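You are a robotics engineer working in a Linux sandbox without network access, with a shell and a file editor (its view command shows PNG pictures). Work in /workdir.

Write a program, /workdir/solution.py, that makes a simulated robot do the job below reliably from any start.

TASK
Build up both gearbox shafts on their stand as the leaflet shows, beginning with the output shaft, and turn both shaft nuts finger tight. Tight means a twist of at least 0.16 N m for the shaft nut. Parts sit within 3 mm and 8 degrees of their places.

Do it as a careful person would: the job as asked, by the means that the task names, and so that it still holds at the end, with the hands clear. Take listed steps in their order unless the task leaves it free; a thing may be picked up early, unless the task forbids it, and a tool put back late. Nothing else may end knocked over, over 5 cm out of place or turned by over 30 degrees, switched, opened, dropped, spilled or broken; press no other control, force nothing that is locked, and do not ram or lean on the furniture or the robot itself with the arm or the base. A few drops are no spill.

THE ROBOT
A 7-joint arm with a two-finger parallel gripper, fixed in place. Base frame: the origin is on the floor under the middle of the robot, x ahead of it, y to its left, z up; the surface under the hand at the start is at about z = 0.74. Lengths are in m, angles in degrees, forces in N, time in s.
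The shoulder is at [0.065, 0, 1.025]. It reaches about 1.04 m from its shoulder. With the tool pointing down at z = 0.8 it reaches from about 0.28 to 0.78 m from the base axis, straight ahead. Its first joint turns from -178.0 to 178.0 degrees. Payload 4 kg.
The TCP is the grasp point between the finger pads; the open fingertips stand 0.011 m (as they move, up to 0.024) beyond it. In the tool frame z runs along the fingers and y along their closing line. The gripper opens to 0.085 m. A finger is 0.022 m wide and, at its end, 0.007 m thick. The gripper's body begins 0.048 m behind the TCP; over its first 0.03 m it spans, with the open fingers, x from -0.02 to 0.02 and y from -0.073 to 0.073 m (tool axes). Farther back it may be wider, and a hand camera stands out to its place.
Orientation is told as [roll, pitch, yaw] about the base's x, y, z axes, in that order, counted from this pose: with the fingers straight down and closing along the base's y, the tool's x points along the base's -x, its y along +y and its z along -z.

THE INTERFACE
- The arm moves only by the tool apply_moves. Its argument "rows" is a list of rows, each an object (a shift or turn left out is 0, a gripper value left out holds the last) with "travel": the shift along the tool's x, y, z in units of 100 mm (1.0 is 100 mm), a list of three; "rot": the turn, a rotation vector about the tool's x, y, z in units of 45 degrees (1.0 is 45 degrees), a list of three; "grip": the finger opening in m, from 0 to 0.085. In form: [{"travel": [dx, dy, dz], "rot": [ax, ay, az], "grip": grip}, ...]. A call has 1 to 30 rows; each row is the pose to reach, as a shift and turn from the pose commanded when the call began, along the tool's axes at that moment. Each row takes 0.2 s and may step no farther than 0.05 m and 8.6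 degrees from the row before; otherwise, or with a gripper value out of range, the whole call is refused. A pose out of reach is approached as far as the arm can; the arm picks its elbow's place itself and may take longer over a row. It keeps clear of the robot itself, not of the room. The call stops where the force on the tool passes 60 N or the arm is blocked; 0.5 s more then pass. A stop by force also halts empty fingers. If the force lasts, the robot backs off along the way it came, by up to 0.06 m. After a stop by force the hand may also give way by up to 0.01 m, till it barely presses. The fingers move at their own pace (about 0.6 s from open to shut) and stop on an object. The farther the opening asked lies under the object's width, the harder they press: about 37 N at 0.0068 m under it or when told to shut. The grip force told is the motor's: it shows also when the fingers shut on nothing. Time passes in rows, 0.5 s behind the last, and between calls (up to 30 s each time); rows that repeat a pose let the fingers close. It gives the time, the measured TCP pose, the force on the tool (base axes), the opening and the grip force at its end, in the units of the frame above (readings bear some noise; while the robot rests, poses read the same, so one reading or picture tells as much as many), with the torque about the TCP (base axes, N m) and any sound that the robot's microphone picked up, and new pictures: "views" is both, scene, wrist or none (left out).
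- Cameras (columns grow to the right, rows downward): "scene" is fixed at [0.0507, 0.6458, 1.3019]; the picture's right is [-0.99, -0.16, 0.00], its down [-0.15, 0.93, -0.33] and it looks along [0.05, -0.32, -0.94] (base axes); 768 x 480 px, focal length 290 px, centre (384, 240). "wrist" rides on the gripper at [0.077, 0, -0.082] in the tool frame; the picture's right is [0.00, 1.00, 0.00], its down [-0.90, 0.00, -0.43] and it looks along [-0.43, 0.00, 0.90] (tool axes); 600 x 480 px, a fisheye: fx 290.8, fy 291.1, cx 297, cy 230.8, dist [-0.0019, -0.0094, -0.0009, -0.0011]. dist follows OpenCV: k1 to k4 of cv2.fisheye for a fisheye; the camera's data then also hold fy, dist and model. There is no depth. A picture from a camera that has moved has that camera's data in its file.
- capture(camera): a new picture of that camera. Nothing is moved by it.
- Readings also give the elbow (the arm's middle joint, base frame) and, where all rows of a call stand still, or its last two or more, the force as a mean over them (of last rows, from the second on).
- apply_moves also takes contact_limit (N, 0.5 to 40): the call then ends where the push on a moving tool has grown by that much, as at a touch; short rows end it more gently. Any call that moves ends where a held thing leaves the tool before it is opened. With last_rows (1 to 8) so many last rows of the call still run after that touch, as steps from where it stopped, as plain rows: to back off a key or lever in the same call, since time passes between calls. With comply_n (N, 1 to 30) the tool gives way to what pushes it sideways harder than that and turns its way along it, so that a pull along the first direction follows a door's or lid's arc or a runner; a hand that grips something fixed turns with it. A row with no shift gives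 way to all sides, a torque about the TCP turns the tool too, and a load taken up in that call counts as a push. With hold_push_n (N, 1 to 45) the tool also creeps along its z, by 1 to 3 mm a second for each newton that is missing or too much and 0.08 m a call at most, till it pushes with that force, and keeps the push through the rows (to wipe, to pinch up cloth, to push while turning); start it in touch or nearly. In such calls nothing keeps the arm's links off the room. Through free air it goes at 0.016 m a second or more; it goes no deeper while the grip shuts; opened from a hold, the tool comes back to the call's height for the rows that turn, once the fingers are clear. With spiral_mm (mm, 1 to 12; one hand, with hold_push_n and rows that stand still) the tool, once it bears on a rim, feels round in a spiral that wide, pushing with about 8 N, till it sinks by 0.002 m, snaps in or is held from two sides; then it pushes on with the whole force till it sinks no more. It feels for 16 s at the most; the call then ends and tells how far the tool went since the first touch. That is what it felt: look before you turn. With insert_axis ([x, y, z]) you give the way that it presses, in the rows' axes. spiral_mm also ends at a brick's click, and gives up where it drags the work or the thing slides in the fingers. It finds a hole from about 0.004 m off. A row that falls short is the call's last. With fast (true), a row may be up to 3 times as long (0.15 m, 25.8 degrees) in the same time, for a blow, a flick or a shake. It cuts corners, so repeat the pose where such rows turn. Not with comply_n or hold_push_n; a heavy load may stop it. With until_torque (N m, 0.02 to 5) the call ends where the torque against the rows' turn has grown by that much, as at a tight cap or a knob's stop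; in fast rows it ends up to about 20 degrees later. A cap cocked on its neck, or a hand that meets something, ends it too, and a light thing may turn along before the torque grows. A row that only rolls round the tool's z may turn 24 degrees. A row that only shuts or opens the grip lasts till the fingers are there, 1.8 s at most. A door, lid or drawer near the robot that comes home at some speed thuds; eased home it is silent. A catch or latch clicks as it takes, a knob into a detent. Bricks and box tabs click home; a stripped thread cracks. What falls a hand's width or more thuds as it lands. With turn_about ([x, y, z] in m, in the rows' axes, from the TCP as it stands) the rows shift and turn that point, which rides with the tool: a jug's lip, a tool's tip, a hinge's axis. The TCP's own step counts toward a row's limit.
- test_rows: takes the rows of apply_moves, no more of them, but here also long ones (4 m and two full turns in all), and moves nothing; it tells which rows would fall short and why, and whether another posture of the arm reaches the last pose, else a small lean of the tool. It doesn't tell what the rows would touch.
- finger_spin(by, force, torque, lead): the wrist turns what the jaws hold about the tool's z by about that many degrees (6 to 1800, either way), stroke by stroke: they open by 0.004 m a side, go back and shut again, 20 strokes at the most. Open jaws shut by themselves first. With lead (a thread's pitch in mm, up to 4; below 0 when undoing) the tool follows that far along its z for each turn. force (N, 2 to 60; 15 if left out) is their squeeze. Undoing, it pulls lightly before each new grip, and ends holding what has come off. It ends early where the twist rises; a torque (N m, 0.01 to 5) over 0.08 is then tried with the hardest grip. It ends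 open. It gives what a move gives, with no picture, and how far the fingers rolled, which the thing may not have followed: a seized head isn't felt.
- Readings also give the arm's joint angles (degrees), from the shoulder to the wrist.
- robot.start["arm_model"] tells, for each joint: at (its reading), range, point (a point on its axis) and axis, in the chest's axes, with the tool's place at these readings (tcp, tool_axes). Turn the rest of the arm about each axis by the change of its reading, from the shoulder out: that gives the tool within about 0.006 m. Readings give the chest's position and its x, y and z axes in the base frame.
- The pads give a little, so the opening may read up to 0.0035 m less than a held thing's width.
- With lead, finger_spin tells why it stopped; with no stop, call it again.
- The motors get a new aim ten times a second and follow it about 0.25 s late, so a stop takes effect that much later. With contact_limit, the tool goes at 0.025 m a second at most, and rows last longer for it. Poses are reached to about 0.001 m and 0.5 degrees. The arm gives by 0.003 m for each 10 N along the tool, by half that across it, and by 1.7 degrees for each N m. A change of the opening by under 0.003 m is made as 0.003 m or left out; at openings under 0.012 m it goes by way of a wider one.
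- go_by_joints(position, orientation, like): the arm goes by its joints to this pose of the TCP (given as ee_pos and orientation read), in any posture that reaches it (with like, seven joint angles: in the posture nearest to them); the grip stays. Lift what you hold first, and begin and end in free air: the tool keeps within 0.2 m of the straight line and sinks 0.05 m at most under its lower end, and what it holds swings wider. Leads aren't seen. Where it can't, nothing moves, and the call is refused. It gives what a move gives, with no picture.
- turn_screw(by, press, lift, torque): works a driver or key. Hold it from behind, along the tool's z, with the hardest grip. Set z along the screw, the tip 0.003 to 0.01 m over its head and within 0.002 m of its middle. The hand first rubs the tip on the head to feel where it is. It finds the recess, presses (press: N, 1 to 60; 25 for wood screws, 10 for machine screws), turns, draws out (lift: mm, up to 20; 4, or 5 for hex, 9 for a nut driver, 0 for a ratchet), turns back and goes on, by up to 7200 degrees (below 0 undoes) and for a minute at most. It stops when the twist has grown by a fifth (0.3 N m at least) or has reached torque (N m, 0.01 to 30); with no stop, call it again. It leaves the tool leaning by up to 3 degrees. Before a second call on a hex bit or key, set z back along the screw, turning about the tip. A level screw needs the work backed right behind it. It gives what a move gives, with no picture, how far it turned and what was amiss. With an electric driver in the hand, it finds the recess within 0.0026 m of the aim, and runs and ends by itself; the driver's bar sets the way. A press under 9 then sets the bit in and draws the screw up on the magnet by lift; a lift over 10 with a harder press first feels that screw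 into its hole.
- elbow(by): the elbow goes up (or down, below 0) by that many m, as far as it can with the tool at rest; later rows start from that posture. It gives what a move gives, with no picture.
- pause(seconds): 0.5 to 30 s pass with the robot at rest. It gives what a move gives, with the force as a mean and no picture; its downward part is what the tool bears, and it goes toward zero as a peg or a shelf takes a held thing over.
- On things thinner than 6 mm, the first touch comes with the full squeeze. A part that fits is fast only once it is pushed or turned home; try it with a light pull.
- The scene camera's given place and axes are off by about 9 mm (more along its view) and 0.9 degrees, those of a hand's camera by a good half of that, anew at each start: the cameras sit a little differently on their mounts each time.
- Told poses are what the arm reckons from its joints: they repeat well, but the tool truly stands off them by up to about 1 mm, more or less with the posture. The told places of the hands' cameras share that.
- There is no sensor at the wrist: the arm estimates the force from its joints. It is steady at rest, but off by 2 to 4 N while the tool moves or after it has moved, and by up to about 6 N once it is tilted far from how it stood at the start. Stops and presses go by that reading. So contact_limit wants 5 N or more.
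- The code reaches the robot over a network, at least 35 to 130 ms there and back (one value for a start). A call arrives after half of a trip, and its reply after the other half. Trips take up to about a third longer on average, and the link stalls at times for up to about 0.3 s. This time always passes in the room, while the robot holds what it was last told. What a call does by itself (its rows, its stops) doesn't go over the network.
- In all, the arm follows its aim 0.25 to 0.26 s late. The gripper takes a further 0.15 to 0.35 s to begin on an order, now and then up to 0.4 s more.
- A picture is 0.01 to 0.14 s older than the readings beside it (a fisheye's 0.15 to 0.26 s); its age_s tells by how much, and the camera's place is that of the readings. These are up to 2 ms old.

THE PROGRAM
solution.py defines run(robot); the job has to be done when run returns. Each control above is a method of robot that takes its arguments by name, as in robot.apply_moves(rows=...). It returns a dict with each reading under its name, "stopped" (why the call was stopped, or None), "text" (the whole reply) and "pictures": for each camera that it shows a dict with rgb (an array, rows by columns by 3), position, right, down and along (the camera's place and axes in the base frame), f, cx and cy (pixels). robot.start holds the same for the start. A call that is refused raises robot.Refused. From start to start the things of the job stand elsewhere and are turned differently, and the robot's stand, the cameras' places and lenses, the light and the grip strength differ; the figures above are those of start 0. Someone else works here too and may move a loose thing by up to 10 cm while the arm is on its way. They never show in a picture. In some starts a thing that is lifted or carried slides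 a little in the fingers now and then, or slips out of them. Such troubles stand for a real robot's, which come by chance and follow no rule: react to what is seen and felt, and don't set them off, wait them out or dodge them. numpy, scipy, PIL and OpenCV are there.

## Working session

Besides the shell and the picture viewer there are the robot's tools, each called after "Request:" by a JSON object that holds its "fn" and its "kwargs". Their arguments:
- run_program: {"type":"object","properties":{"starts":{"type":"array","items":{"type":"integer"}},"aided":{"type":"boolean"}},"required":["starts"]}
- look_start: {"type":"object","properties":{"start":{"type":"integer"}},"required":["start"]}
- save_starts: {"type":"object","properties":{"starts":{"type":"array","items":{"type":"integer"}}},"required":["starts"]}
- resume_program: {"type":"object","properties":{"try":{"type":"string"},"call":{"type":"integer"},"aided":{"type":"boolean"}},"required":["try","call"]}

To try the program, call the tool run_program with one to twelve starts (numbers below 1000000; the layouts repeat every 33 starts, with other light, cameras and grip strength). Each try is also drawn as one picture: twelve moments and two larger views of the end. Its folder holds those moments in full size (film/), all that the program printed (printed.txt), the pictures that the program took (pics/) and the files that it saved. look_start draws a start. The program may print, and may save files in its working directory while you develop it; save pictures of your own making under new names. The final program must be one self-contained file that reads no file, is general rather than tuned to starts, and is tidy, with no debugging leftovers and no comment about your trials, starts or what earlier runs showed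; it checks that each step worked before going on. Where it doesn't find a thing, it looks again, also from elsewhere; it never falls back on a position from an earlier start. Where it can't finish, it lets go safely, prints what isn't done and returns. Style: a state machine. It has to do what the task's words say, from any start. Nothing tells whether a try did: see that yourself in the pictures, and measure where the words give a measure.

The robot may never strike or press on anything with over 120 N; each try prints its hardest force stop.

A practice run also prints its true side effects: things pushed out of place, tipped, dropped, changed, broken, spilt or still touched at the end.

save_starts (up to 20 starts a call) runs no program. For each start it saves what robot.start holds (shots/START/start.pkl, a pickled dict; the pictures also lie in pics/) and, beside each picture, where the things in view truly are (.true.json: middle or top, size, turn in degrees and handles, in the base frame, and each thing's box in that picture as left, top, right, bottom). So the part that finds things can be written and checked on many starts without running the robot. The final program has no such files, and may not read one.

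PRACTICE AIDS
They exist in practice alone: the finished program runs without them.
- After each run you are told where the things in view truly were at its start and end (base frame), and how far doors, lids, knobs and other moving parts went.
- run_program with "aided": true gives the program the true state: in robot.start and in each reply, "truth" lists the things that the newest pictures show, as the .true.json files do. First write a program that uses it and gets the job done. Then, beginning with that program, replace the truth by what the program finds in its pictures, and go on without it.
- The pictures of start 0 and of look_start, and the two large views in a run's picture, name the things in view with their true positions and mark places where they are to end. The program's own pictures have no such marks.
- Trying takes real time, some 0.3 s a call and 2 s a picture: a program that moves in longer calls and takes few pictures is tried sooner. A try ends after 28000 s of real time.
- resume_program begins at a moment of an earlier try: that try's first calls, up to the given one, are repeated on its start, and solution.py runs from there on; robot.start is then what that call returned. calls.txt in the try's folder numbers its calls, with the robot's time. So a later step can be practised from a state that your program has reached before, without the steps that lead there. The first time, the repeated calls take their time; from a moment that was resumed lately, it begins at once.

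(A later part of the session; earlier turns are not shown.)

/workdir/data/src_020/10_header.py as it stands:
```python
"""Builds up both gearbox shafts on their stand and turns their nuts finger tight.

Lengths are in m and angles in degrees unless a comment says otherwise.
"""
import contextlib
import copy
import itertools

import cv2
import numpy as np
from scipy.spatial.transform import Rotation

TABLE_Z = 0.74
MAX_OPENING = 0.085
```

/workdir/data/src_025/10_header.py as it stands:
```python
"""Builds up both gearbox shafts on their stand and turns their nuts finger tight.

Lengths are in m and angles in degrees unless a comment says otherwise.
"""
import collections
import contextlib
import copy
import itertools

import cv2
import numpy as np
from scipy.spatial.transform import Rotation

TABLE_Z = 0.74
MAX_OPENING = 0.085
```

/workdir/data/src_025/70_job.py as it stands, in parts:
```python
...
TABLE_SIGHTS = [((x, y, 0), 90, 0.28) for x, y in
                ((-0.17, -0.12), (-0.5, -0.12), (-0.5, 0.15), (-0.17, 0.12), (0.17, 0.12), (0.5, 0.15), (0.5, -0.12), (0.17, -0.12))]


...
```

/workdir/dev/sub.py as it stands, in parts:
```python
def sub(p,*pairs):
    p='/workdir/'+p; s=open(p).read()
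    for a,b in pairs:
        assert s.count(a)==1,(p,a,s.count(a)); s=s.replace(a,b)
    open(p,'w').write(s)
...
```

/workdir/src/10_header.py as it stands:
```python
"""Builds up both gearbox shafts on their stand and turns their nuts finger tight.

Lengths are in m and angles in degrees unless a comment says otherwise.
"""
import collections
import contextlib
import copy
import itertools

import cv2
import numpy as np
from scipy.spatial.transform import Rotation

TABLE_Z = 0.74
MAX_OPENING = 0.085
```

Request:
{"fn": "run_program", "kwargs": {"starts": [100,101,102,103,104,105,106,107,108,109,110]}}

```text
start 100: the program ran to its end; ended at 964 s after 450 calls; force stops 0; side effects: none; picture: runs/025_start100/film.png
truly, at the start (base frame, m): ball bearing middle [0.333, 0.41, 0.759], turned 121.0 degrees; needle bush middle [0.181, 0.377, 0.755], turned -49.0 degrees; green ringed gear middle [0.497, 0.521, 0.77], turned -48.0 degrees; baulk ring middle [0.193, 0.516, 0.756], turned -51.0 degrees; synchro hub middle [0.256, 0.452, 0.764], turned 28.0 degrees; baulk ring middle [0.253, 0.591, 0.756], turned 118.0 degrees; needle bush middle [0.097, 0.561, 0.755], turned -142.0 degrees; orange ringed gear middle [0.435, 0.653, 0.764], turned -89.0 degrees; ball bearing middle [0.632, 0.402, 0.755], turned 69.0 degrees; ball bearing middle [0.673, -0.03, 0.759], turned 28.0 degrees; yellow ringed pinion middle [0.626, -0.088, 0.761], turned -138.0 degrees; spacer sleeve middle [0.469, 0.118, 0.76], turned 172.0 degrees; red ringed pinion middle [0.733, 0.212, 0.761], turned -18.0 degrees; spacer sleeve middle [0.602, 0.024, 0.76], turned 97.0 degrees; blue ringed pinion middle [0.515, 0.047, 0.761], turned -156.0 degrees; ball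 bearing middle [0.424, 0.225, 0.759], turned -44.0 degrees
truly, at the end (base frame, m): ball bearing middle [0.479, 0.364, 0.893], turned 107.0 degrees; green ringed gear middle [0.478, 0.364, 0.807], turned -58.0 degrees; synchro hub middle [0.478, 0.363, 0.837], turned -4.0 degrees; orange ringed gear middle [0.479, 0.364, 0.867], turned -104.0 degrees; ball bearing middle [0.564, 0.258, 0.781], turned 63.0 degrees; ball bearing middle [0.564, 0.258, 0.882], turned 57.0 degrees; yellow ringed pinion middle [0.564, 0.258, 0.798], turned -112.0 degrees; red ringed pinion middle [0.564, 0.258, 0.832], turned -20.0 degrees; blue ringed pinion middle [0.564, 0.258, 0.866], turned -138.0 degrees; shaft nut middle [0.564, 0.258, 0.898], turned -165.0 degrees; shaft nut middle [0.478, 0.364, 0.908], turned 137.0 degrees; shaft stand middle [0.521, 0.311, 0.832], turned -51.0 degrees; brown kit board middle [0.498, 0.292, 0.746], turned -51.0 degrees
Both shafts are built up and their nuts are tight.

start 101: the program ran to its end; ended at 1077 s after 499 calls; force stops 0; side effects: none; picture: runs/025_start101/film.png
truly, at the start (base frame, m): ball bearing middle [0.156, 0.537, 0.759], turned -33.0 degrees; needle bush middle [0.332, 0.304, 0.77], turned 37.0 degrees; green ringed gear middle [0.397, 0.589, 0.77], turned -47.0 degrees; baulk ring middle [0.062, 0.483, 0.756], turned -45.0 degrees; synchro hub middle [0.123, 0.619, 0.764], turned 146.0 degrees; baulk ring middle [0.135, 0.425, 0.756], turned -16.0 degrees; needle bush middle [0.525, 0.555, 0.756], turned -48.0 degrees; orange ringed gear middle [0.258, 0.64, 0.77], turned -143.0 degrees; ball bearing middle [0.261, 0.459, 0.759], turned 140.0 degrees; ball bearing middle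 [0.85, 0.165, 0.756], turned -177.0 degrees; yellow ringed pinion middle [0.667, 0.167, 0.761], turned -19.0 degrees; spacer sleeve middle [0.418, 0.173, 0.76], turned 172.0 degrees; red ringed pinion middle [0.552, 0.443, 0.761], turned -143.0 degrees; spacer sleeve middle [0.57, 0.109, 0.76], turned 142.0 degrees; blue ringed pinion middle [0.632, 0.407, 0.76], turned 43.0 degrees; ball bearing middle [0.611, 0.278, 0.759], turned -108.0 degrees
truly, at the end (base frame, m): ball bearing middle [0.512, 0.334, 0.882], turned -77.0 degrees; green ringed gear middle [0.412, 0.425, 0.807], turned -54.0 degrees; synchro hub middle [0.412, 0.426, 0.837], turned 113.0 degrees; orange ringed gear middle [0.411, 0.426, 0.867], turned -170.0 degrees; ball bearing middle [0.512, 0.334, 0.781], turned -145.0 degrees; yellow ringed pinion middle [0.512, 0.334, 0.798], turned -3.0 degrees; red ringed pinion middle [0.512, 0.334, 0.832], turned -152.0 degrees; blue ringed pinion middle [0.512, 0.334, 0.866], turned 46.0 degrees; ball bearing middle [0.411, 0.426, 0.893], turned -90.0 degrees; shaft nut middle [0.512, 0.334, 0.898], turned 19.0 degrees; shaft nut middle [0.411, 0.426, 0.908], turned 31.0 degrees; shaft stand middle [0.462, 0.38, 0.832], turned -42.0 degrees; brown kit board middle [0.442, 0.358, 0.746], turned -42.0 degrees
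Both shafts are built up and their nuts are tight.

start 102: the program ran to its end; ended at 1177 s after 576 calls; force stops 0; side effects: none; picture: runs/025_start102/film.png
truly, at the start (base frame, m): ball bearing middle [0.353, 0.323, 0.759], turned -9.0 degrees; needle bush middle [0.278, 0.429, 0.77], turned 81.0 degrees; green ringed gear middle [0.47, 0.45, 0.77], turned -162.0 degrees; baulk ring middle [0.294, 0.564, 0.756], turned 139.0 degrees; synchro hub middle [0.445, 0.561, 0.764], turned 30.0 degrees; baulk ring middle [0.407, 0.653, 0.756], turned -95.0 degrees; needle bush middle [0.361, 0.487, 0.77], turned -65.0 degrees; orange ringed gear middle [0.571, 0.646, 0.77], turned -30.0 degrees; ball bearing middle [0.61, 0.199, 0.759], turned -136.0 degrees; ball bearing middle [0.295, 0.085, 0.758], turned -92.0 degrees; yellow ringed pinion middle [0.333, -0.175, 0.758], turned 14.0 degrees; spacer sleeve middle [0.435, -0.116, 0.76], turned -85.0 degrees; red ringed pinion middle [0.637, -0.022, 0.758], turned -155.0 degrees; spacer sleeve middle [0.603, 0.066, 0.76], turned 93.0 degrees; blue ringed pinion middle [0.319, 0.183, 0.761], turned 132.0 degrees; ball bearing middle [0.415, 0.052, 0.759], turned -109.0 degrees
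truly, at the end (base frame, m): green ringed gear middle [0.472, 0.332, 0.807], turned -173.0 degrees; synchro hub middle [0.471, 0.332, 0.837], turned 20.0 degrees; orange ringed gear middle [0.471, 0.333, 0.867], turned -39.0 degrees; ball bearing middle [0.471, 0.332, 0.893], turned -94.0 degrees; ball bearing middle [0.482, 0.196, 0.882], turned -84.0 degrees; yellow ringed pinion middle [0.481, 0.196, 0.798], turned 104.0 degrees; red ringed pinion middle [0.481, 0.196, 0.832], turned -129.0 degrees; blue ringed pinion middle [0.482, 0.196, 0.866], turned 126.0 degrees; ball bearing middle [0.481, 0.196, 0.781], turned -76.0 degrees; shaft nut middle [0.481, 0.196, 0.898], turned 44.0 degrees; shaft nut middle [0.471, 0.332, 0.908], turned 22.0 degrees; shaft stand middle [0.476, 0.264, 0.832], turned -86.0 degrees; brown kit board middle [0.446, 0.262, 0.746], turned -86.0 degrees; gearbox shaft set leaflet middle [0.785, 0.27, 0.873], turned -93.0 degrees
Both shafts are built up and their nuts are tight.

start 103: the program ran to its end; ended at 1114 s after 521 calls; force stops 0; side effects: none; picture: runs/025_start103/film.png
truly, at the start (base frame, m): ball bearing middle [0.164, 0.493, 0.758], turned -29.0 degrees; needle bush middle [0.379, 0.616, 0.77], turned 20.0 degrees; green ringed gear middle [0.332, 0.373, 0.77], turned -154.0 degrees; baulk ring middle [0.139, 0.64, 0.756], turned 47.0 degrees; synchro hub middle [0.333, 0.525, 0.764], turned 128.0 degrees; baulk ring middle [0.434, 0.7, 0.752], turned -154.0 degrees; needle bush middle [0.174, 0.729, 0.756], turned -141.0 degrees; orange ringed gear middle [0.358, 0.803, 0.763], turned -92.0 degrees; ball bearing middle [0.592, 0.453, 0.759], turned 144.0 degrees; ball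 bearing middle [0.729, 0.174, 0.759], turned 117.0 degrees; yellow ringed pinion middle [0.454, 0.131, 0.758], turned -141.0 degrees; spacer sleeve middle [0.823, 0.113, 0.756], turned -156.0 degrees; red ringed pinion middle [0.54, 0.025, 0.759], turned 67.0 degrees; spacer sleeve middle [0.678, 0.309, 0.76], turned -110.0 degrees; blue ringed pinion middle [0.367, 0.241, 0.759], turned 102.0 degrees; ball bearing middle [0.68, 0.003, 0.758], turned 162.0 degrees
truly, at the end (base frame, m): ball bearing middle [0.449, 0.451, 0.893], turned -36.0 degrees; green ringed gear middle [0.449, 0.451, 0.807], turned -160.0 degrees; baulk ring middle [0.45, 0.451, 0.85], turned 8.0 degrees; synchro hub middle [0.45, 0.451, 0.837], turned 110.0 degrees; baulk ring middle [0.45, 0.451, 0.824], turned -175.0 degrees; orange ringed gear middle [0.449, 0.451, 0.867], turned -122.0 degrees; ball bearing middle [0.449, 0.451, 0.781], turned 151.0 degrees; ball bearing middle [0.535, 0.345, 0.781], turned 135.0 degrees; yellow ringed pinion middle [0.535, 0.345, 0.798], turned -130.0 degrees; spacer sleeve middle [0.535, 0.345, 0.849], turned -115.0 degrees; red ringed pinion middle [0.535, 0.346, 0.832], turned 71.0 degrees; spacer sleeve middle [0.535, 0.346, 0.815], turned -101.0 degrees; blue ringed pinion middle [0.535, 0.345, 0.866], turned 103.0 degrees; ball bearing middle [0.535, 0.346, 0.882], turned -137.0 degrees; shaft nut middle [0.449, 0.451, 0.908], turned 6.0 degrees; shaft nut middle [0.535, 0.345, 0.898], turned -53.0 degrees
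Both shafts are built up and their nuts are tight.

start 104: the program ran to its end; ended at 1001 s after 452 calls; force stops 0; side effects: none; picture: runs/025_start104/film.png
truly, at the start (base frame, m): ball bearing middle [0.358, 0.68, 0.755], turned 88.0 degrees; needle bush middle [0.287, 0.4, 0.77], turned -159.0 degrees; green ringed gear middle [0.363, 0.257, 0.77], turned 177.0 degrees; baulk ring middle [0.083, 0.515, 0.756], turned 163.0 degrees; synchro hub middle [0.215, 0.452, 0.764], turned -119.0 degrees; baulk ring middle [0.169, 0.623, 0.756], turned -46.0 degrees; needle bush middle [0.299, 0.77, 0.756], turned -42.0 degrees; orange ringed gear middle [0.332, 0.525, 0.77], turned 106.0 degrees; ball bearing middle [0.448, 0.553, 0.759], turned 128.0 degrees; ball bearing middle [0.231, 0.312, 0.756], turned 111.0 degrees; yellow ringed pinion middle [0.533, 0.209, 0.761], turned 126.0 degrees; spacer sleeve middle [0.591, 0.139, 0.76], turned -177.0 degrees; red ringed pinion middle [0.626, 0.366, 0.761], turned -6.0 degrees; spacer sleeve middle [0.758, 0.079, 0.754], turned 115.0 degrees; blue ringed pinion middle [0.813, 0.139, 0.758], turned -152.0 degrees; ball bearing middle [0.416, 0.139, 0.759], turned 148.0 degrees
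truly, at the end (base frame, m): ball bearing middle [0.491, 0.331, 0.882], turned 75.0 degrees; green ringed gear middle [0.397, 0.429, 0.807], turned -173.0 degrees; orange ringed gear middle [0.397, 0.43, 0.867], turned 101.0 degrees; ball bearing middle [0.397, 0.429, 0.893], turned 119.0 degrees; yellow ringed pinion middle [0.491, 0.331, 0.798], turned 142.0 degrees; red ringed pinion middle [0.491, 0.332, 0.832], turned -1.0 degrees; blue ringed pinion middle [0.491, 0.331, 0.866], turned -119.0 degrees; ball bearing middle [0.491, 0.331, 0.781], turned 169.0 degrees; shaft nut middle [0.491, 0.331, 0.898], turned 142.0 degrees; shaft nut middle [0.397, 0.429, 0.908], turned -26.0 degrees; shaft stand middle [0.444, 0.38, 0.832], turned -46.0 degrees; brown kit board middle [0.422, 0.359, 0.746], turned -46.0 degrees
Both shafts are built up and their nuts are tight.

start 105: the program ran to its end; ended at 1010 s after 478 calls; force stops 0; side effects: none; picture: runs/025_start105/film.png
truly, at the start (base frame, m): ball bearing middle [0.516, 0.414, 0.759], turned 34.0 degrees; needle bush middle [0.325, 0.256, 0.77], turned 63.0 degrees; green ringed gear middle [0.361, 0.535, 0.77], turned 27.0 degrees; baulk ring middle [0.104, 0.544, 0.756], turned 145.0 degrees; synchro hub middle [0.263, 0.469, 0.764], turned 141.0 degrees; baulk ring middle [0.212, 0.361, 0.756], turned -119.0 degrees; needle bush middle [0.376, 0.67, 0.755], turned -58.0 degrees; orange ringed gear middle [0.232, 0.678, 0.77], turned -6.0 degrees; ball bearing middle [0.463, 0.479, 0.759], turned -169.0 degrees; ball bearing middle [0.66, -0.005, 0.759], turned -60.0 degrees; yellow ringed pinion middle [0.742, 0.015, 0.757], turned 42.0 degrees; spacer sleeve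 middle [0.291, 0.209, 0.76], turned -63.0 degrees; red ringed pinion middle [0.679, 0.158, 0.761], turned -124.0 degrees; spacer sleeve middle [0.77, 0.142, 0.756], turned 150.0 degrees; blue ringed pinion middle [0.369, 0.121, 0.761], turned -178.0 degrees; ball bearing middle [0.576, 0.078, 0.759], turned -48.0 degrees
truly, at the end (base frame, m): ball bearing middle [0.395, 0.376, 0.893], turned 41.0 degrees; green ringed gear middle [0.395, 0.376, 0.807], turned 14.0 degrees; baulk ring middle [0.395, 0.376, 0.85], turned 117.0 degrees; synchro hub middle [0.395, 0.376, 0.837], turned 125.0 degrees; baulk ring middle [0.395, 0.376, 0.824], turned -141.0 degrees; orange ringed gear middle [0.395, 0.376, 0.867], turned -27.0 degrees; ball bearing middle [0.482, 0.271, 0.882], turned -22.0 degrees; yellow ringed pinion middle [0.482, 0.272, 0.798], turned 89.0 degrees; red ringed pinion middle [0.482, 0.272, 0.832], turned -100.0 degrees; spacer sleeve middle [0.482, 0.272, 0.849], turned 162.0 degrees; blue ringed pinion middle [0.482, 0.272, 0.866], turned -168.0 degrees; ball bearing middle [0.482, 0.272, 0.781], turned -26.0 degrees; shaft nut middle [0.482, 0.272, 0.898], turned -56.0 degrees; shaft nut middle [0.395, 0.376, 0.908], turned -155.0 degrees; shaft stand middle [0.439, 0.324, 0.832], turned -50.0 degrees; brown kit board middle [0.416, 0.305, 0.746], turned -50.0 degrees
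Both shafts are built up and their nuts are tight.

start 106: the program ran to its end; ended at 1078 s after 511 calls; force stops 0; side effects: none; picture: runs/025_start106/film.png
truly, at the start (base frame, m): ball bearing middle [0.185, 0.404, 0.759], turned 59.0 degrees; needle bush middle [-0.054, 0.589, 0.755], turned -128.0 degrees; green ringed gear middle [0.307, 0.582, 0.77], turned -44.0 degrees; baulk ring middle [0.08, 0.5, 0.756], turned -94.0 degrees; synchro hub middle [0.512, 0.486, 0.761], turned -69.0 degrees; baulk ring middle [0.178, 0.539, 0.756], turned 100.0 degrees; needle bush middle [0.251, 0.356, 0.77], turned 14.0 degrees; orange ringed gear middle [0.131, 0.67, 0.77], turned 95.0 degrees; ball bearing middle [0.419, 0.571, 0.757], turned 66.0 degrees; ball bearing middle [0.5, 0.152, 0.759], turned -174.0 degrees; yellow ringed pinion middle [0.65, 0.145, 0.761], turned 108.0 degrees; spacer sleeve middle [0.574, 0.219, 0.76], turned 150.0 degrees; red ringed pinion middle [0.5, 0.275, 0.761], turned -33.0 degrees; spacer sleeve middle [0.711, 0.261, 0.76], turned -73.0 degrees; blue ringed pinion middle [0.338, 0.3, 0.761], turned 86.0 degrees; ball bearing middle [0.536, 0.044, 0.759], turned 109.0 degrees
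truly, at the end (base frame, m): ball bearing middle [0.351, 0.446, 0.893], turned 40.0 degrees; green ringed gear middle [0.352, 0.447, 0.807], turned -55.0 degrees; synchro hub middle [0.352, 0.447, 0.837], turned -63.0 degrees; orange ringed gear middle [0.352, 0.447, 0.867], turned 70.0 degrees; ball bearing middle [0.45, 0.352, 0.781], turned -157.0 degrees; yellow ringed pinion middle [0.449, 0.352, 0.798], turned 140.0 degrees; red ringed pinion middle [0.45, 0.352, 0.832], turned -8.0 degrees; blue ringed pinion middle [0.45, 0.352, 0.866], turned 85.0 degrees; ball bearing middle [0.45, 0.352, 0.882], turned 140.0 degrees; shaft nut middle [0.45, 0.352, 0.898], turned -27.0 degrees; shaft nut middle [0.352, 0.446, 0.908], turned 156.0 degrees; shaft stand middle [0.401, 0.399, 0.832], turned -44.0 degrees; brown kit board middle [0.38, 0.378, 0.746], turned -44.0 degrees; gearbox shaft set leaflet middle [0.596, 0.635, 0.873], turned -43.0 degrees
Both shafts are built up and their nuts are tight.

start 107: the program ran to its end; ended at 1253 s after 579 calls; force stops 0; side effects: none; picture: runs/025_start107/film.png
truly, at the start (base frame, m): ball bearing middle [0.162, 0.558, 0.759], turned 57.0 degrees; needle bush middle [0.219, 0.356, 0.77], turned 91.0 degrees; green ringed gear middle [0.228, 0.618, 0.77], turned -43.0 degrees; baulk ring middle [0.061, 0.446, 0.756], turned -178.0 degrees; synchro hub middle [0.068, 0.582, 0.764], turned 69.0 degrees; baulk ring middle [-0.059, 0.599, 0.756], turned -143.0 degrees; needle bush middle [0.152, 0.694, 0.77], turned 102.0 degrees; orange ringed gear middle [0.088, 0.79, 0.77], turned 105.0 degrees; ball bearing middle [0.137, 0.376, 0.759], turned -173.0 degrees; ball bearing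 middle [0.235, 0.266, 0.759], turned -155.0 degrees; yellow ringed pinion middle [0.549, 0.085, 0.761], turned 17.0 degrees; spacer sleeve middle [0.542, 0.423, 0.755], turned -100.0 degrees; red ringed pinion middle [0.454, 0.321, 0.761], turned -65.0 degrees; spacer sleeve middle [0.525, 0.351, 0.76], turned -172.0 degrees; blue ringed pinion middle [0.379, 0.239, 0.761], turned 68.0 degrees; ball bearing middle [0.667, 0.174, 0.756], turned 49.0 degrees
truly, at the end (base frame, m): ball bearing middle [0.273, 0.483, 0.781], turned 24.0 degrees; green ringed gear middle [0.273, 0.483, 0.807], turned -56.0 degrees; baulk ring middle [0.274, 0.483, 0.824], turned 154.0 degrees; synchro hub middle [0.274, 0.483, 0.837], turned 56.0 degrees; baulk ring middle [0.274, 0.483, 0.85], turned -175.0 degrees; orange ringed gear middle [0.274, 0.484, 0.867], turned 85.0 degrees; ball bearing middle [0.273, 0.483, 0.893], turned 179.0 degrees; ball bearing middle [0.373, 0.39, 0.781], turned 176.0 degrees; yellow ringed pinion middle [0.372, 0.39, 0.798], turned 67.0 degrees; red ringed pinion middle [0.373, 0.39, 0.832], turned -55.0 degrees; blue ringed pinion middle [0.373, 0.39, 0.866], turned 85.0 degrees; ball bearing middle [0.372, 0.39, 0.882], turned 99.0 degrees; shaft nut middle [0.373, 0.39, 0.898], turned 165.0 degrees; shaft nut middle [0.274, 0.483, 0.908], turned -70.0 degrees; shaft stand middle [0.323, 0.436, 0.832], turned -43.0 degrees; brown kit board middle [0.303, 0.414, 0.746], turned -43.0 degrees
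Both shafts are built up and their nuts are tight.

start 108: the program ran to its end; ended at 1019 s after 489 calls; force stops 0; side effects: none; picture: runs/025_start108/film.png
truly, at the start (base frame, m): ball bearing middle [0.421, 0.21, 0.757], turned -2.0 degrees; needle bush middle [0.137, 0.449, 0.77], turned -9.0 degrees; green ringed gear middle [0.378, 0.629, 0.77], turned -72.0 degrees; baulk ring middle [0.071, 0.589, 0.756], turned 156.0 degrees; synchro hub middle [0.232, 0.459, 0.764], turned 57.0 degrees; baulk ring middle [0.13, 0.654, 0.756], turned 177.0 degrees; needle bush middle [0.33, 0.748, 0.755], turned -38.0 degrees; orange ringed gear middle [0.163, 0.752, 0.764], turned 130.0 degrees; ball bearing middle [0.162, 0.553, 0.759], turned -50.0 degrees; ball bearing middle [0.353, 0.369, 0.759], turned -94.0 degrees; yellow ringed pinion middle [0.741, 0.214, 0.761], turned -25.0 degrees; spacer sleeve middle [0.529, 0.216, 0.76], turned -48.0 degrees; red ringed pinion middle [0.645, 0.326, 0.761], turned -47.0 degrees; spacer sleeve middle [0.696, 0.433, 0.754], turned -146.0 degrees; blue ringed pinion middle [0.711, 0.123, 0.761], turned 166.0 degrees; ball bearing middle [0.862, 0.26, 0.759], turned 160.0 degrees
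truly, at the end (base frame, m): ball bearing middle [0.517, 0.388, 0.781], turned 0.0 degrees; green ringed gear middle [0.411, 0.473, 0.807], turned -80.0 degrees; synchro hub middle [0.411, 0.472, 0.837], turned 34.0 degrees; orange ringed gear middle [0.411, 0.473, 0.867], turned 86.0 degrees; ball bearing middle [0.411, 0.472, 0.893], turned -79.0 degrees; yellow ringed pinion middle [0.517, 0.388, 0.798], turned 0.0 degrees; red ringed pinion middle [0.517, 0.388, 0.832], turned -35.0 degrees; blue ringed pinion middle [0.517, 0.388, 0.866], turned -165.0 degrees; ball bearing middle [0.517, 0.388, 0.882], turned -164.0 degrees; shaft nut middle [0.411, 0.472, 0.908], turned 154.0 degrees; shaft nut middle [0.517, 0.388, 0.898], turned 53.0 degrees; shaft stand middle [0.464, 0.43, 0.832], turned -38.0 degrees; brown kit board middle [0.445, 0.406, 0.746], turned -38.0 degrees
Both shafts are built up and their nuts are tight.

start 109: the program ran to its end; ended at 1072 s after 509 calls; force stops 0; side effects: none; picture: runs/025_start109/film.png
truly, at the start (base frame, m): ball bearing middle [0.147, 0.504, 0.758], turned -34.0 degrees; needle bush middle [0.127, 0.729, 0.755], turned -132.0 degrees; green ringed gear middle [0.397, 0.647, 0.77], turned -121.0 degrees; baulk ring middle [0.234, 0.441, 0.756], turned 162.0 degrees; synchro hub middle [0.271, 0.615, 0.764], turned -48.0 degrees; baulk ring middle [0.32, 0.515, 0.756], turned 171.0 degrees; needle bush middle [0.481, 0.581, 0.77], turned -90.0 degrees; orange ringed gear middle [0.342, 0.757, 0.77], turned -153.0 degrees; ball bearing middle [0.365, 0.376, 0.759], turned -142.0 degrees; ball bearing middle [0.388, 0.3, 0.759], turned -131.0 degrees; yellow ringed pinion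 middle [0.404, 0.211, 0.758], turned -52.0 degrees; spacer sleeve middle [0.768, 0.112, 0.757], turned 78.0 degrees; red ringed pinion middle [0.773, 0.227, 0.761], turned 3.0 degrees; spacer sleeve middle [0.446, 0.269, 0.76], turned 51.0 degrees; blue ringed pinion middle [0.524, 0.078, 0.759], turned 133.0 degrees; ball bearing middle [0.629, 0.255, 0.759], turned -45.0 degrees
truly, at the end (base frame, m): ball bearing middle [0.525, 0.375, 0.882], turned -55.0 degrees; green ringed gear middle [0.434, 0.476, 0.807], turned -123.0 degrees; synchro hub middle [0.434, 0.476, 0.837], turned -72.0 degrees; orange ringed gear middle [0.434, 0.477, 0.867], turned -173.0 degrees; ball bearing middle [0.434, 0.477, 0.893], turned -124.0 degrees; yellow ringed pinion middle [0.525, 0.375, 0.798], turned -51.0 degrees; red ringed pinion middle [0.525, 0.375, 0.832], turned 22.0 degrees; blue ringed pinion middle [0.525, 0.375, 0.866], turned 150.0 degrees; ball bearing middle [0.524, 0.375, 0.781], turned -37.0 degrees; shaft nut middle [0.524, 0.375, 0.898], turned -89.0 degrees; shaft nut middle [0.434, 0.476, 0.908], turned 141.0 degrees; shaft stand middle [0.479, 0.426, 0.832], turned -48.0 degrees; brown kit board middle [0.457, 0.406, 0.746], turned -48.0 degrees
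Both shafts are built up and their nuts are tight.

start 110: the program ran to its end; ended at 972 s after 450 calls; force stops 0; side effects: none; picture: runs/025_start110/film.png
truly, at the start (base frame, m): ball bearing middle [0.459, 0.529, 0.756], turned -160.0 degrees; needle bush middle [0.237, 0.634, 0.77], turned 21.0 degrees; green ringed gear middle [0.335, 0.6, 0.77], turned -126.0 degrees; baulk ring middle [-0.021, 0.541, 0.753], turned 166.0 degrees; synchro hub middle [0.181, 0.378, 0.764], turned -69.0 degrees; baulk ring middle [0.068, 0.622, 0.756], turned -41.0 degrees; needle bush middle [0.305, 0.695, 0.755], turned 139.0 degrees; orange ringed gear middle [0.175, 0.568, 0.77], turned 5.0 degrees; ball bearing middle [0.194, 0.702, 0.759], turned -92.0 degrees; ball bearing middle [0.504, 0.146, 0.759], turned -1.0 degrees; yellow ringed pinion middle [0.396, 0.268, 0.761], turned 32.0 degrees; spacer sleeve middle [0.265, 0.247, 0.755], turned -78.0 degrees; red ringed pinion middle [0.554, 0.435, 0.761], turned 166.0 degrees; spacer sleeve middle [0.75, 0.253, 0.76], turned 22.0 degrees; blue ringed pinion middle [0.621, 0.104, 0.761], turned 18.0 degrees; ball bearing middle [0.605, 0.295, 0.759], turned 25.0 degrees
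truly, at the end (base frame, m): green ringed gear middle [0.358, 0.431, 0.807], turned -141.0 degrees; synchro hub middle [0.357, 0.431, 0.837], turned -83.0 degrees; orange ringed gear middle [0.357, 0.432, 0.867], turned -16.0 degrees; ball bearing middle [0.463, 0.346, 0.882], turned -132.0 degrees; ball bearing middle [0.463, 0.346, 0.781], turned 23.0 degrees; yellow ringed pinion middle [0.463, 0.346, 0.798], turned 59.0 degrees; red ringed pinion middle [0.464, 0.346, 0.832], turned 171.0 degrees; blue ringed pinion middle [0.464, 0.346, 0.866], turned 78.0 degrees; ball bearing middle [0.357, 0.431, 0.893], turned 59.0 degrees; shaft nut middle [0.463, 0.346, 0.898], turned -117.0 degrees; shaft nut middle [0.357, 0.431, 0.908], turned -93.0 degrees; shaft stand middle [0.41, 0.389, 0.832], turned -39.0 degrees; brown kit board middle [0.392, 0.365, 0.746], turned -39.0 degrees; gearbox shaft set leaflet middle [0.52, 0.707, 0.873], turned -37.0 degrees
Both shafts are built up and their nuts are tight.
```

View /workdir/runs/025_start107/film.png

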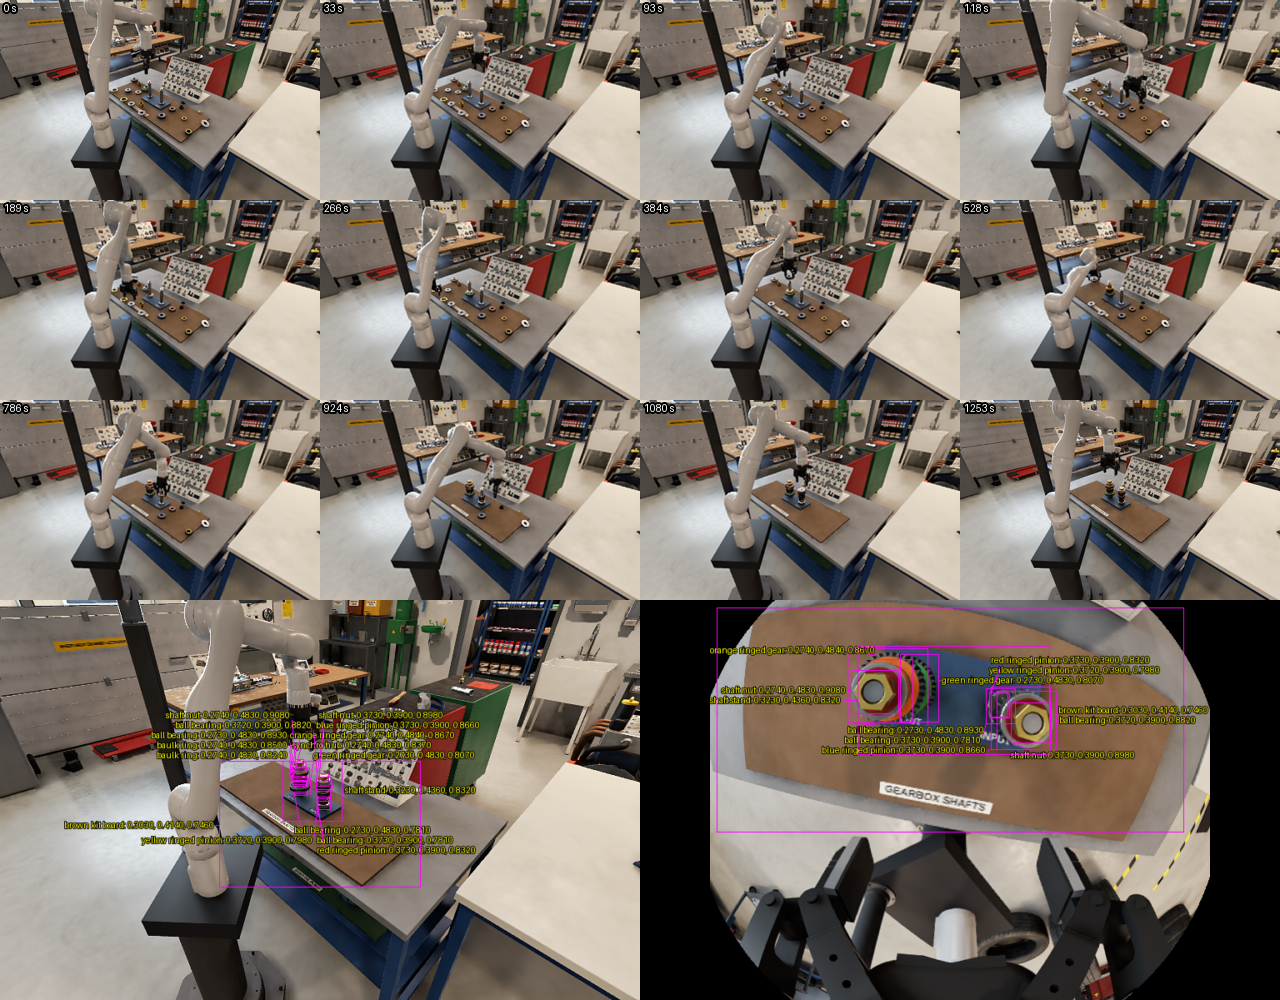

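```bash
cd /workdir && ls pics | head -40; ls runs/025_start107 runs/025_start107/film; ls runs/025_start107/pics | wc -l; awk 'length>130 {print FILENAME": "FNR": "length}' src/*.py; grep -h finger_spin data/runs/019_start60.log | cut -c1-420 | tail -2; df -h /workdir | tail -1
```

```text
leaf.png
m.png
n.png
parts.png
sheet0.png
sheet12.png
sheet18.png
sheet24.png
sheet30.png
sheet6.png
stand.png
sv1.png
sv13.png
runs/025_start107:
calls.txt
film
film.png
pics
printed.txt
solution.py

runs/025_start107/film:
00_0s.png
01_33s.png
02_93s.png
03_118s.png
04_189s.png
05_266s.png
06_384s.png
07_528s.png
08_786s.png
09_924s.png
10_1080s.png
11_1253s.png
236
src/70_job.py: 15: 133
   * tighten finger_spin torque t 995.1 z 0.9208 F [-1.3, -0.1, -0.8] w 0.0454  {'fingers rolled': 920.0, 'strokes': 6} 
   * tighten finger_spin torque t 1048.9 z 0.9188 F [-0.2, 0.3, 1.4] w 0.0454 the twist at the wrist rose to the torque asked for {'fingers rolled': 502.0, 'strokes': 5} 
/dev/vda        252G  9.6G   72G  12% /
```

View /workdir/pics/leaf.png

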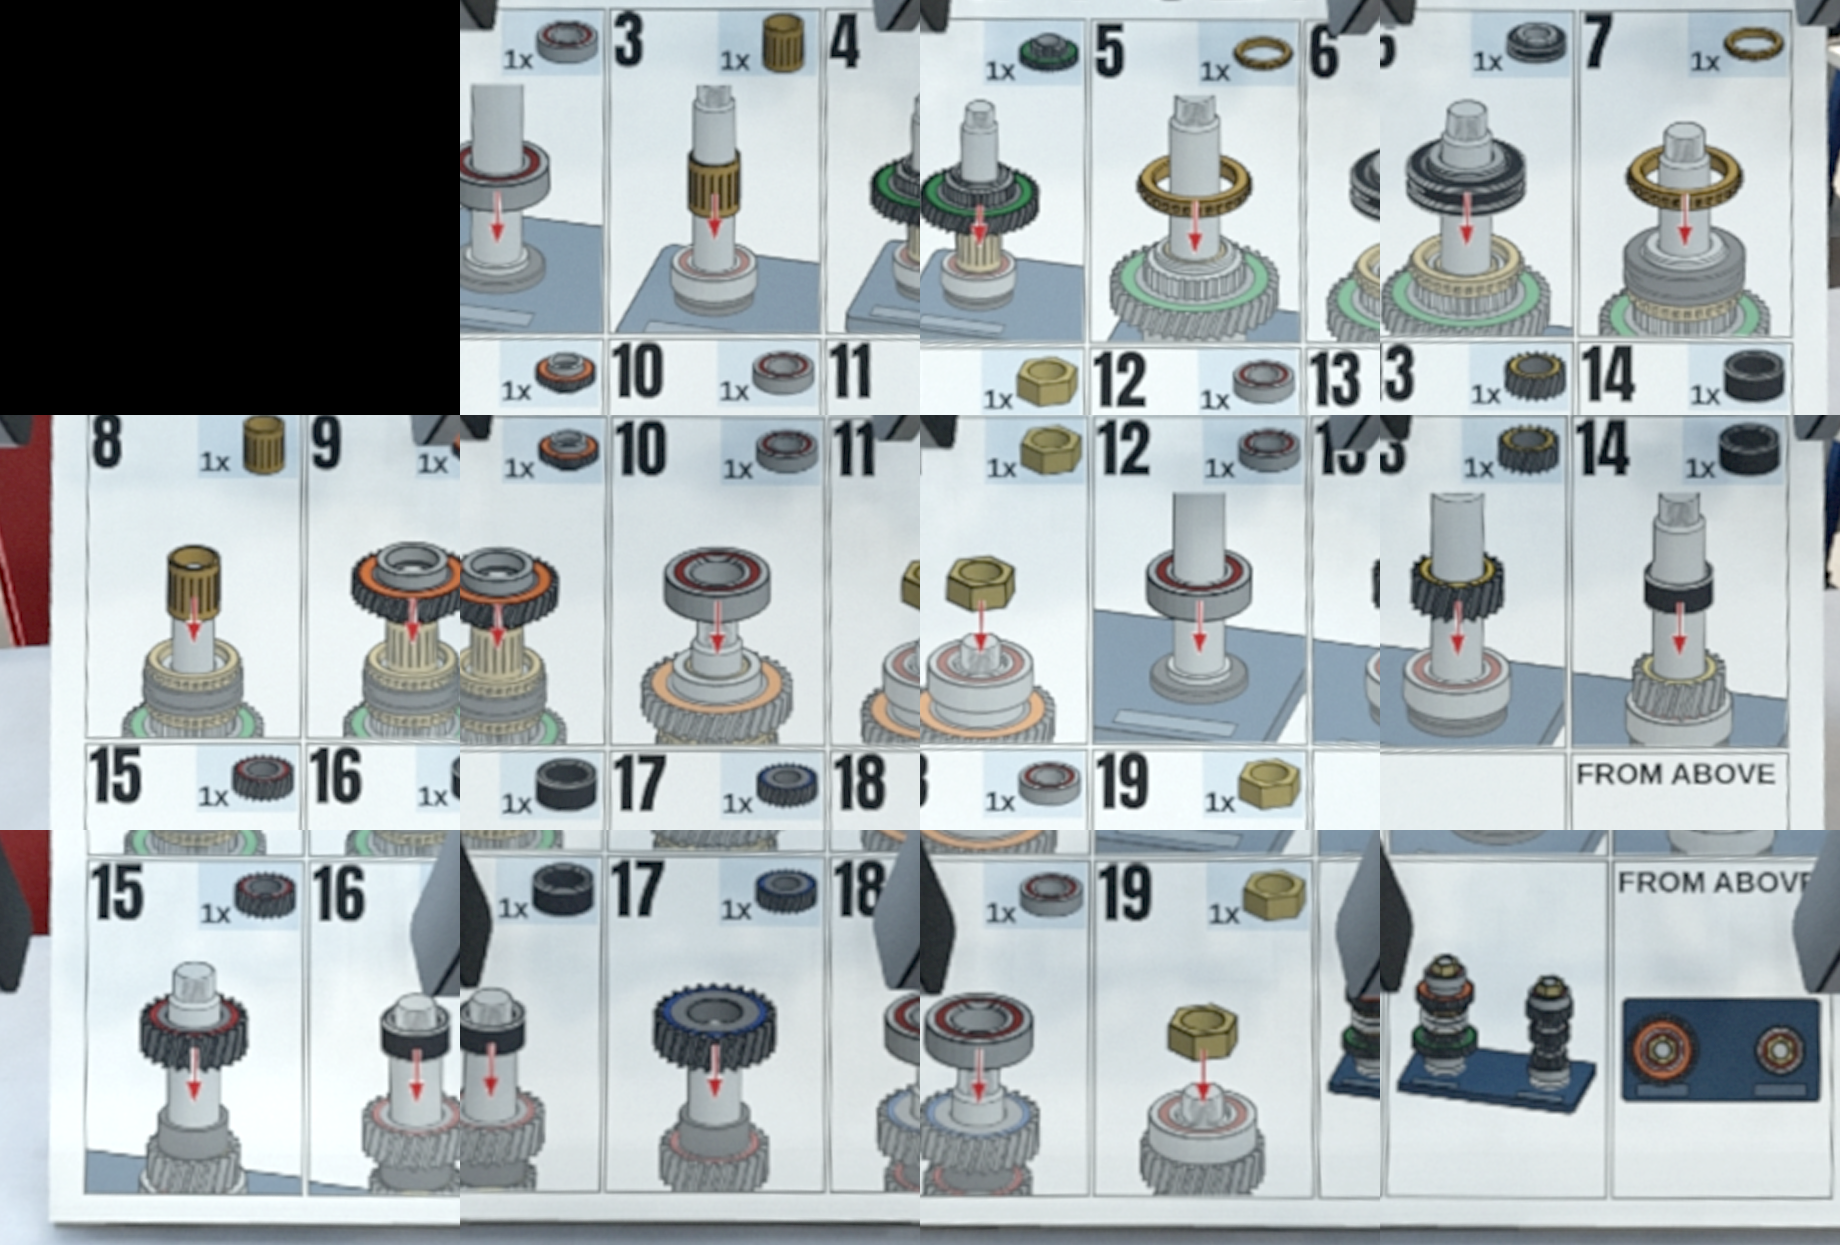

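```bash
cd /workdir && for d in runs/025_start*; do echo -n "$d: "; python - "$d" <<'E'
import sys,re
L=[l.split() for l in open(sys.argv[1]+'/calls.txt')]
# the recover state is the only one that pauses for 2 s
print('2 s pauses',[float(b[1]) for a,b in zip(L,L[1:]) if b[3]=='pause' and (L[L.index(b)+1][3]!='capture')],'spins',sum(l[3]=='finger_spin' for l in L),'joints',sum(l[3]=='go_by_joints' for l in L), 'extra',[' '.join(l)[:80] for l in L if len(l)>4][:3])
E
done
```

```text
runs/025_start100: 2 s pauses [] spins 4 joints 1 extra []
runs/025_start101: 2 s pauses [308.5] spins 4 joints 1 extra []
runs/025_start102: 2 s pauses [197.3, 325.8, 715.9, 842.1] spins 4 joints 1 extra []
runs/025_start103: 2 s pauses [] spins 4 joints 1 extra []
runs/025_start104: 2 s pauses [] spins 4 joints 1 extra []
runs/025_start105: 2 s pauses [572.6] spins 4 joints 1 extra []
runs/025_start106: 2 s pauses [613.0, 847.9] spins 4 joints 1 extra []
runs/025_start107: 2 s pauses [97.5, 322.3, 1016.8] spins 4 joints 1 extra []
runs/025_start108: 2 s pauses [] spins 4 joints 1 extra []
runs/025_start109: 2 s pauses [] spins 4 joints 1 extra []
runs/025_start110: 2 s pauses [] spins 4 joints 1 extra []
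```

```bash
cd /workdir && python - <<'E'
exec(open('dev/sub.py').read())
sub('src/10_header.py',('''
Lengths are in m''','''
The job is a state machine (class Job). After find_stand, each step of the leaflet runs through

    choose -> inspect -> pick -> carry -> aim -> thread -> release -> check_seat [-> tighten] -> next_step

A check that fails leads to survey, drag, set_down or recover, and from there back into the chain.

Lengths are in m'''))
sub('src/70_job.py',("(-0.17, 0.12), (0.17, 0.12),","(-0.17, 0.12),\n                 (0.17, 0.12),"))
E
./build.sh && cp solution.py data/final_026.py && diff data/final_025.py solution.py
cat > dev/slips.py <<'E'
import sys,glob
# counts the recover states (the only pause with no picture behind it) in tries of the final program
n=0
for d in sorted(sum((glob.glob(f'/workdir/runs/{a}_*') for a in sys.argv[1:]),[])):
    L=[l.split() for l in open(d+'/calls.txt')]; s=[float(a[1]) for a,b in zip(L,L[1:]) if a[3]=='pause' and b[3]!='capture']; n+=len(s)
    print(d[-12:],'slips',s,'spins',sum(l[3]=='finger_spin' for l in L),'joints',sum(l[3]=='go_by_joints' for l in L),'pics',sum(l[3]=='capture' for l in L))
print(n)
E
```

```text
1522 solution.py
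2a3,8
> The job is a state machine (class Job). After find_stand, each step of the leaflet runs through
> 
>     choose -> inspect -> pick -> carry -> aim -> thread -> release -> check_seat [-> tighten] -> next_step
> 
> A check that fails leads to survey, drag, set_down or recover, and from there back into the chain.
> 
1139c1145,1146
<                 ((-0.17, -0.12), (-0.5, -0.12), (-0.5, 0.15), (-0.17, 0.12), (0.17, 0.12), (0.5, 0.15), (0.5, -0.12), (0.17, -0.12))]
---
>                 ((-0.17, -0.12), (-0.5, -0.12), (-0.5, 0.15), (-0.17, 0.12),
>                  (0.17, 0.12), (0.5, 0.15), (0.5, -0.12), (0.17, -0.12))]
```

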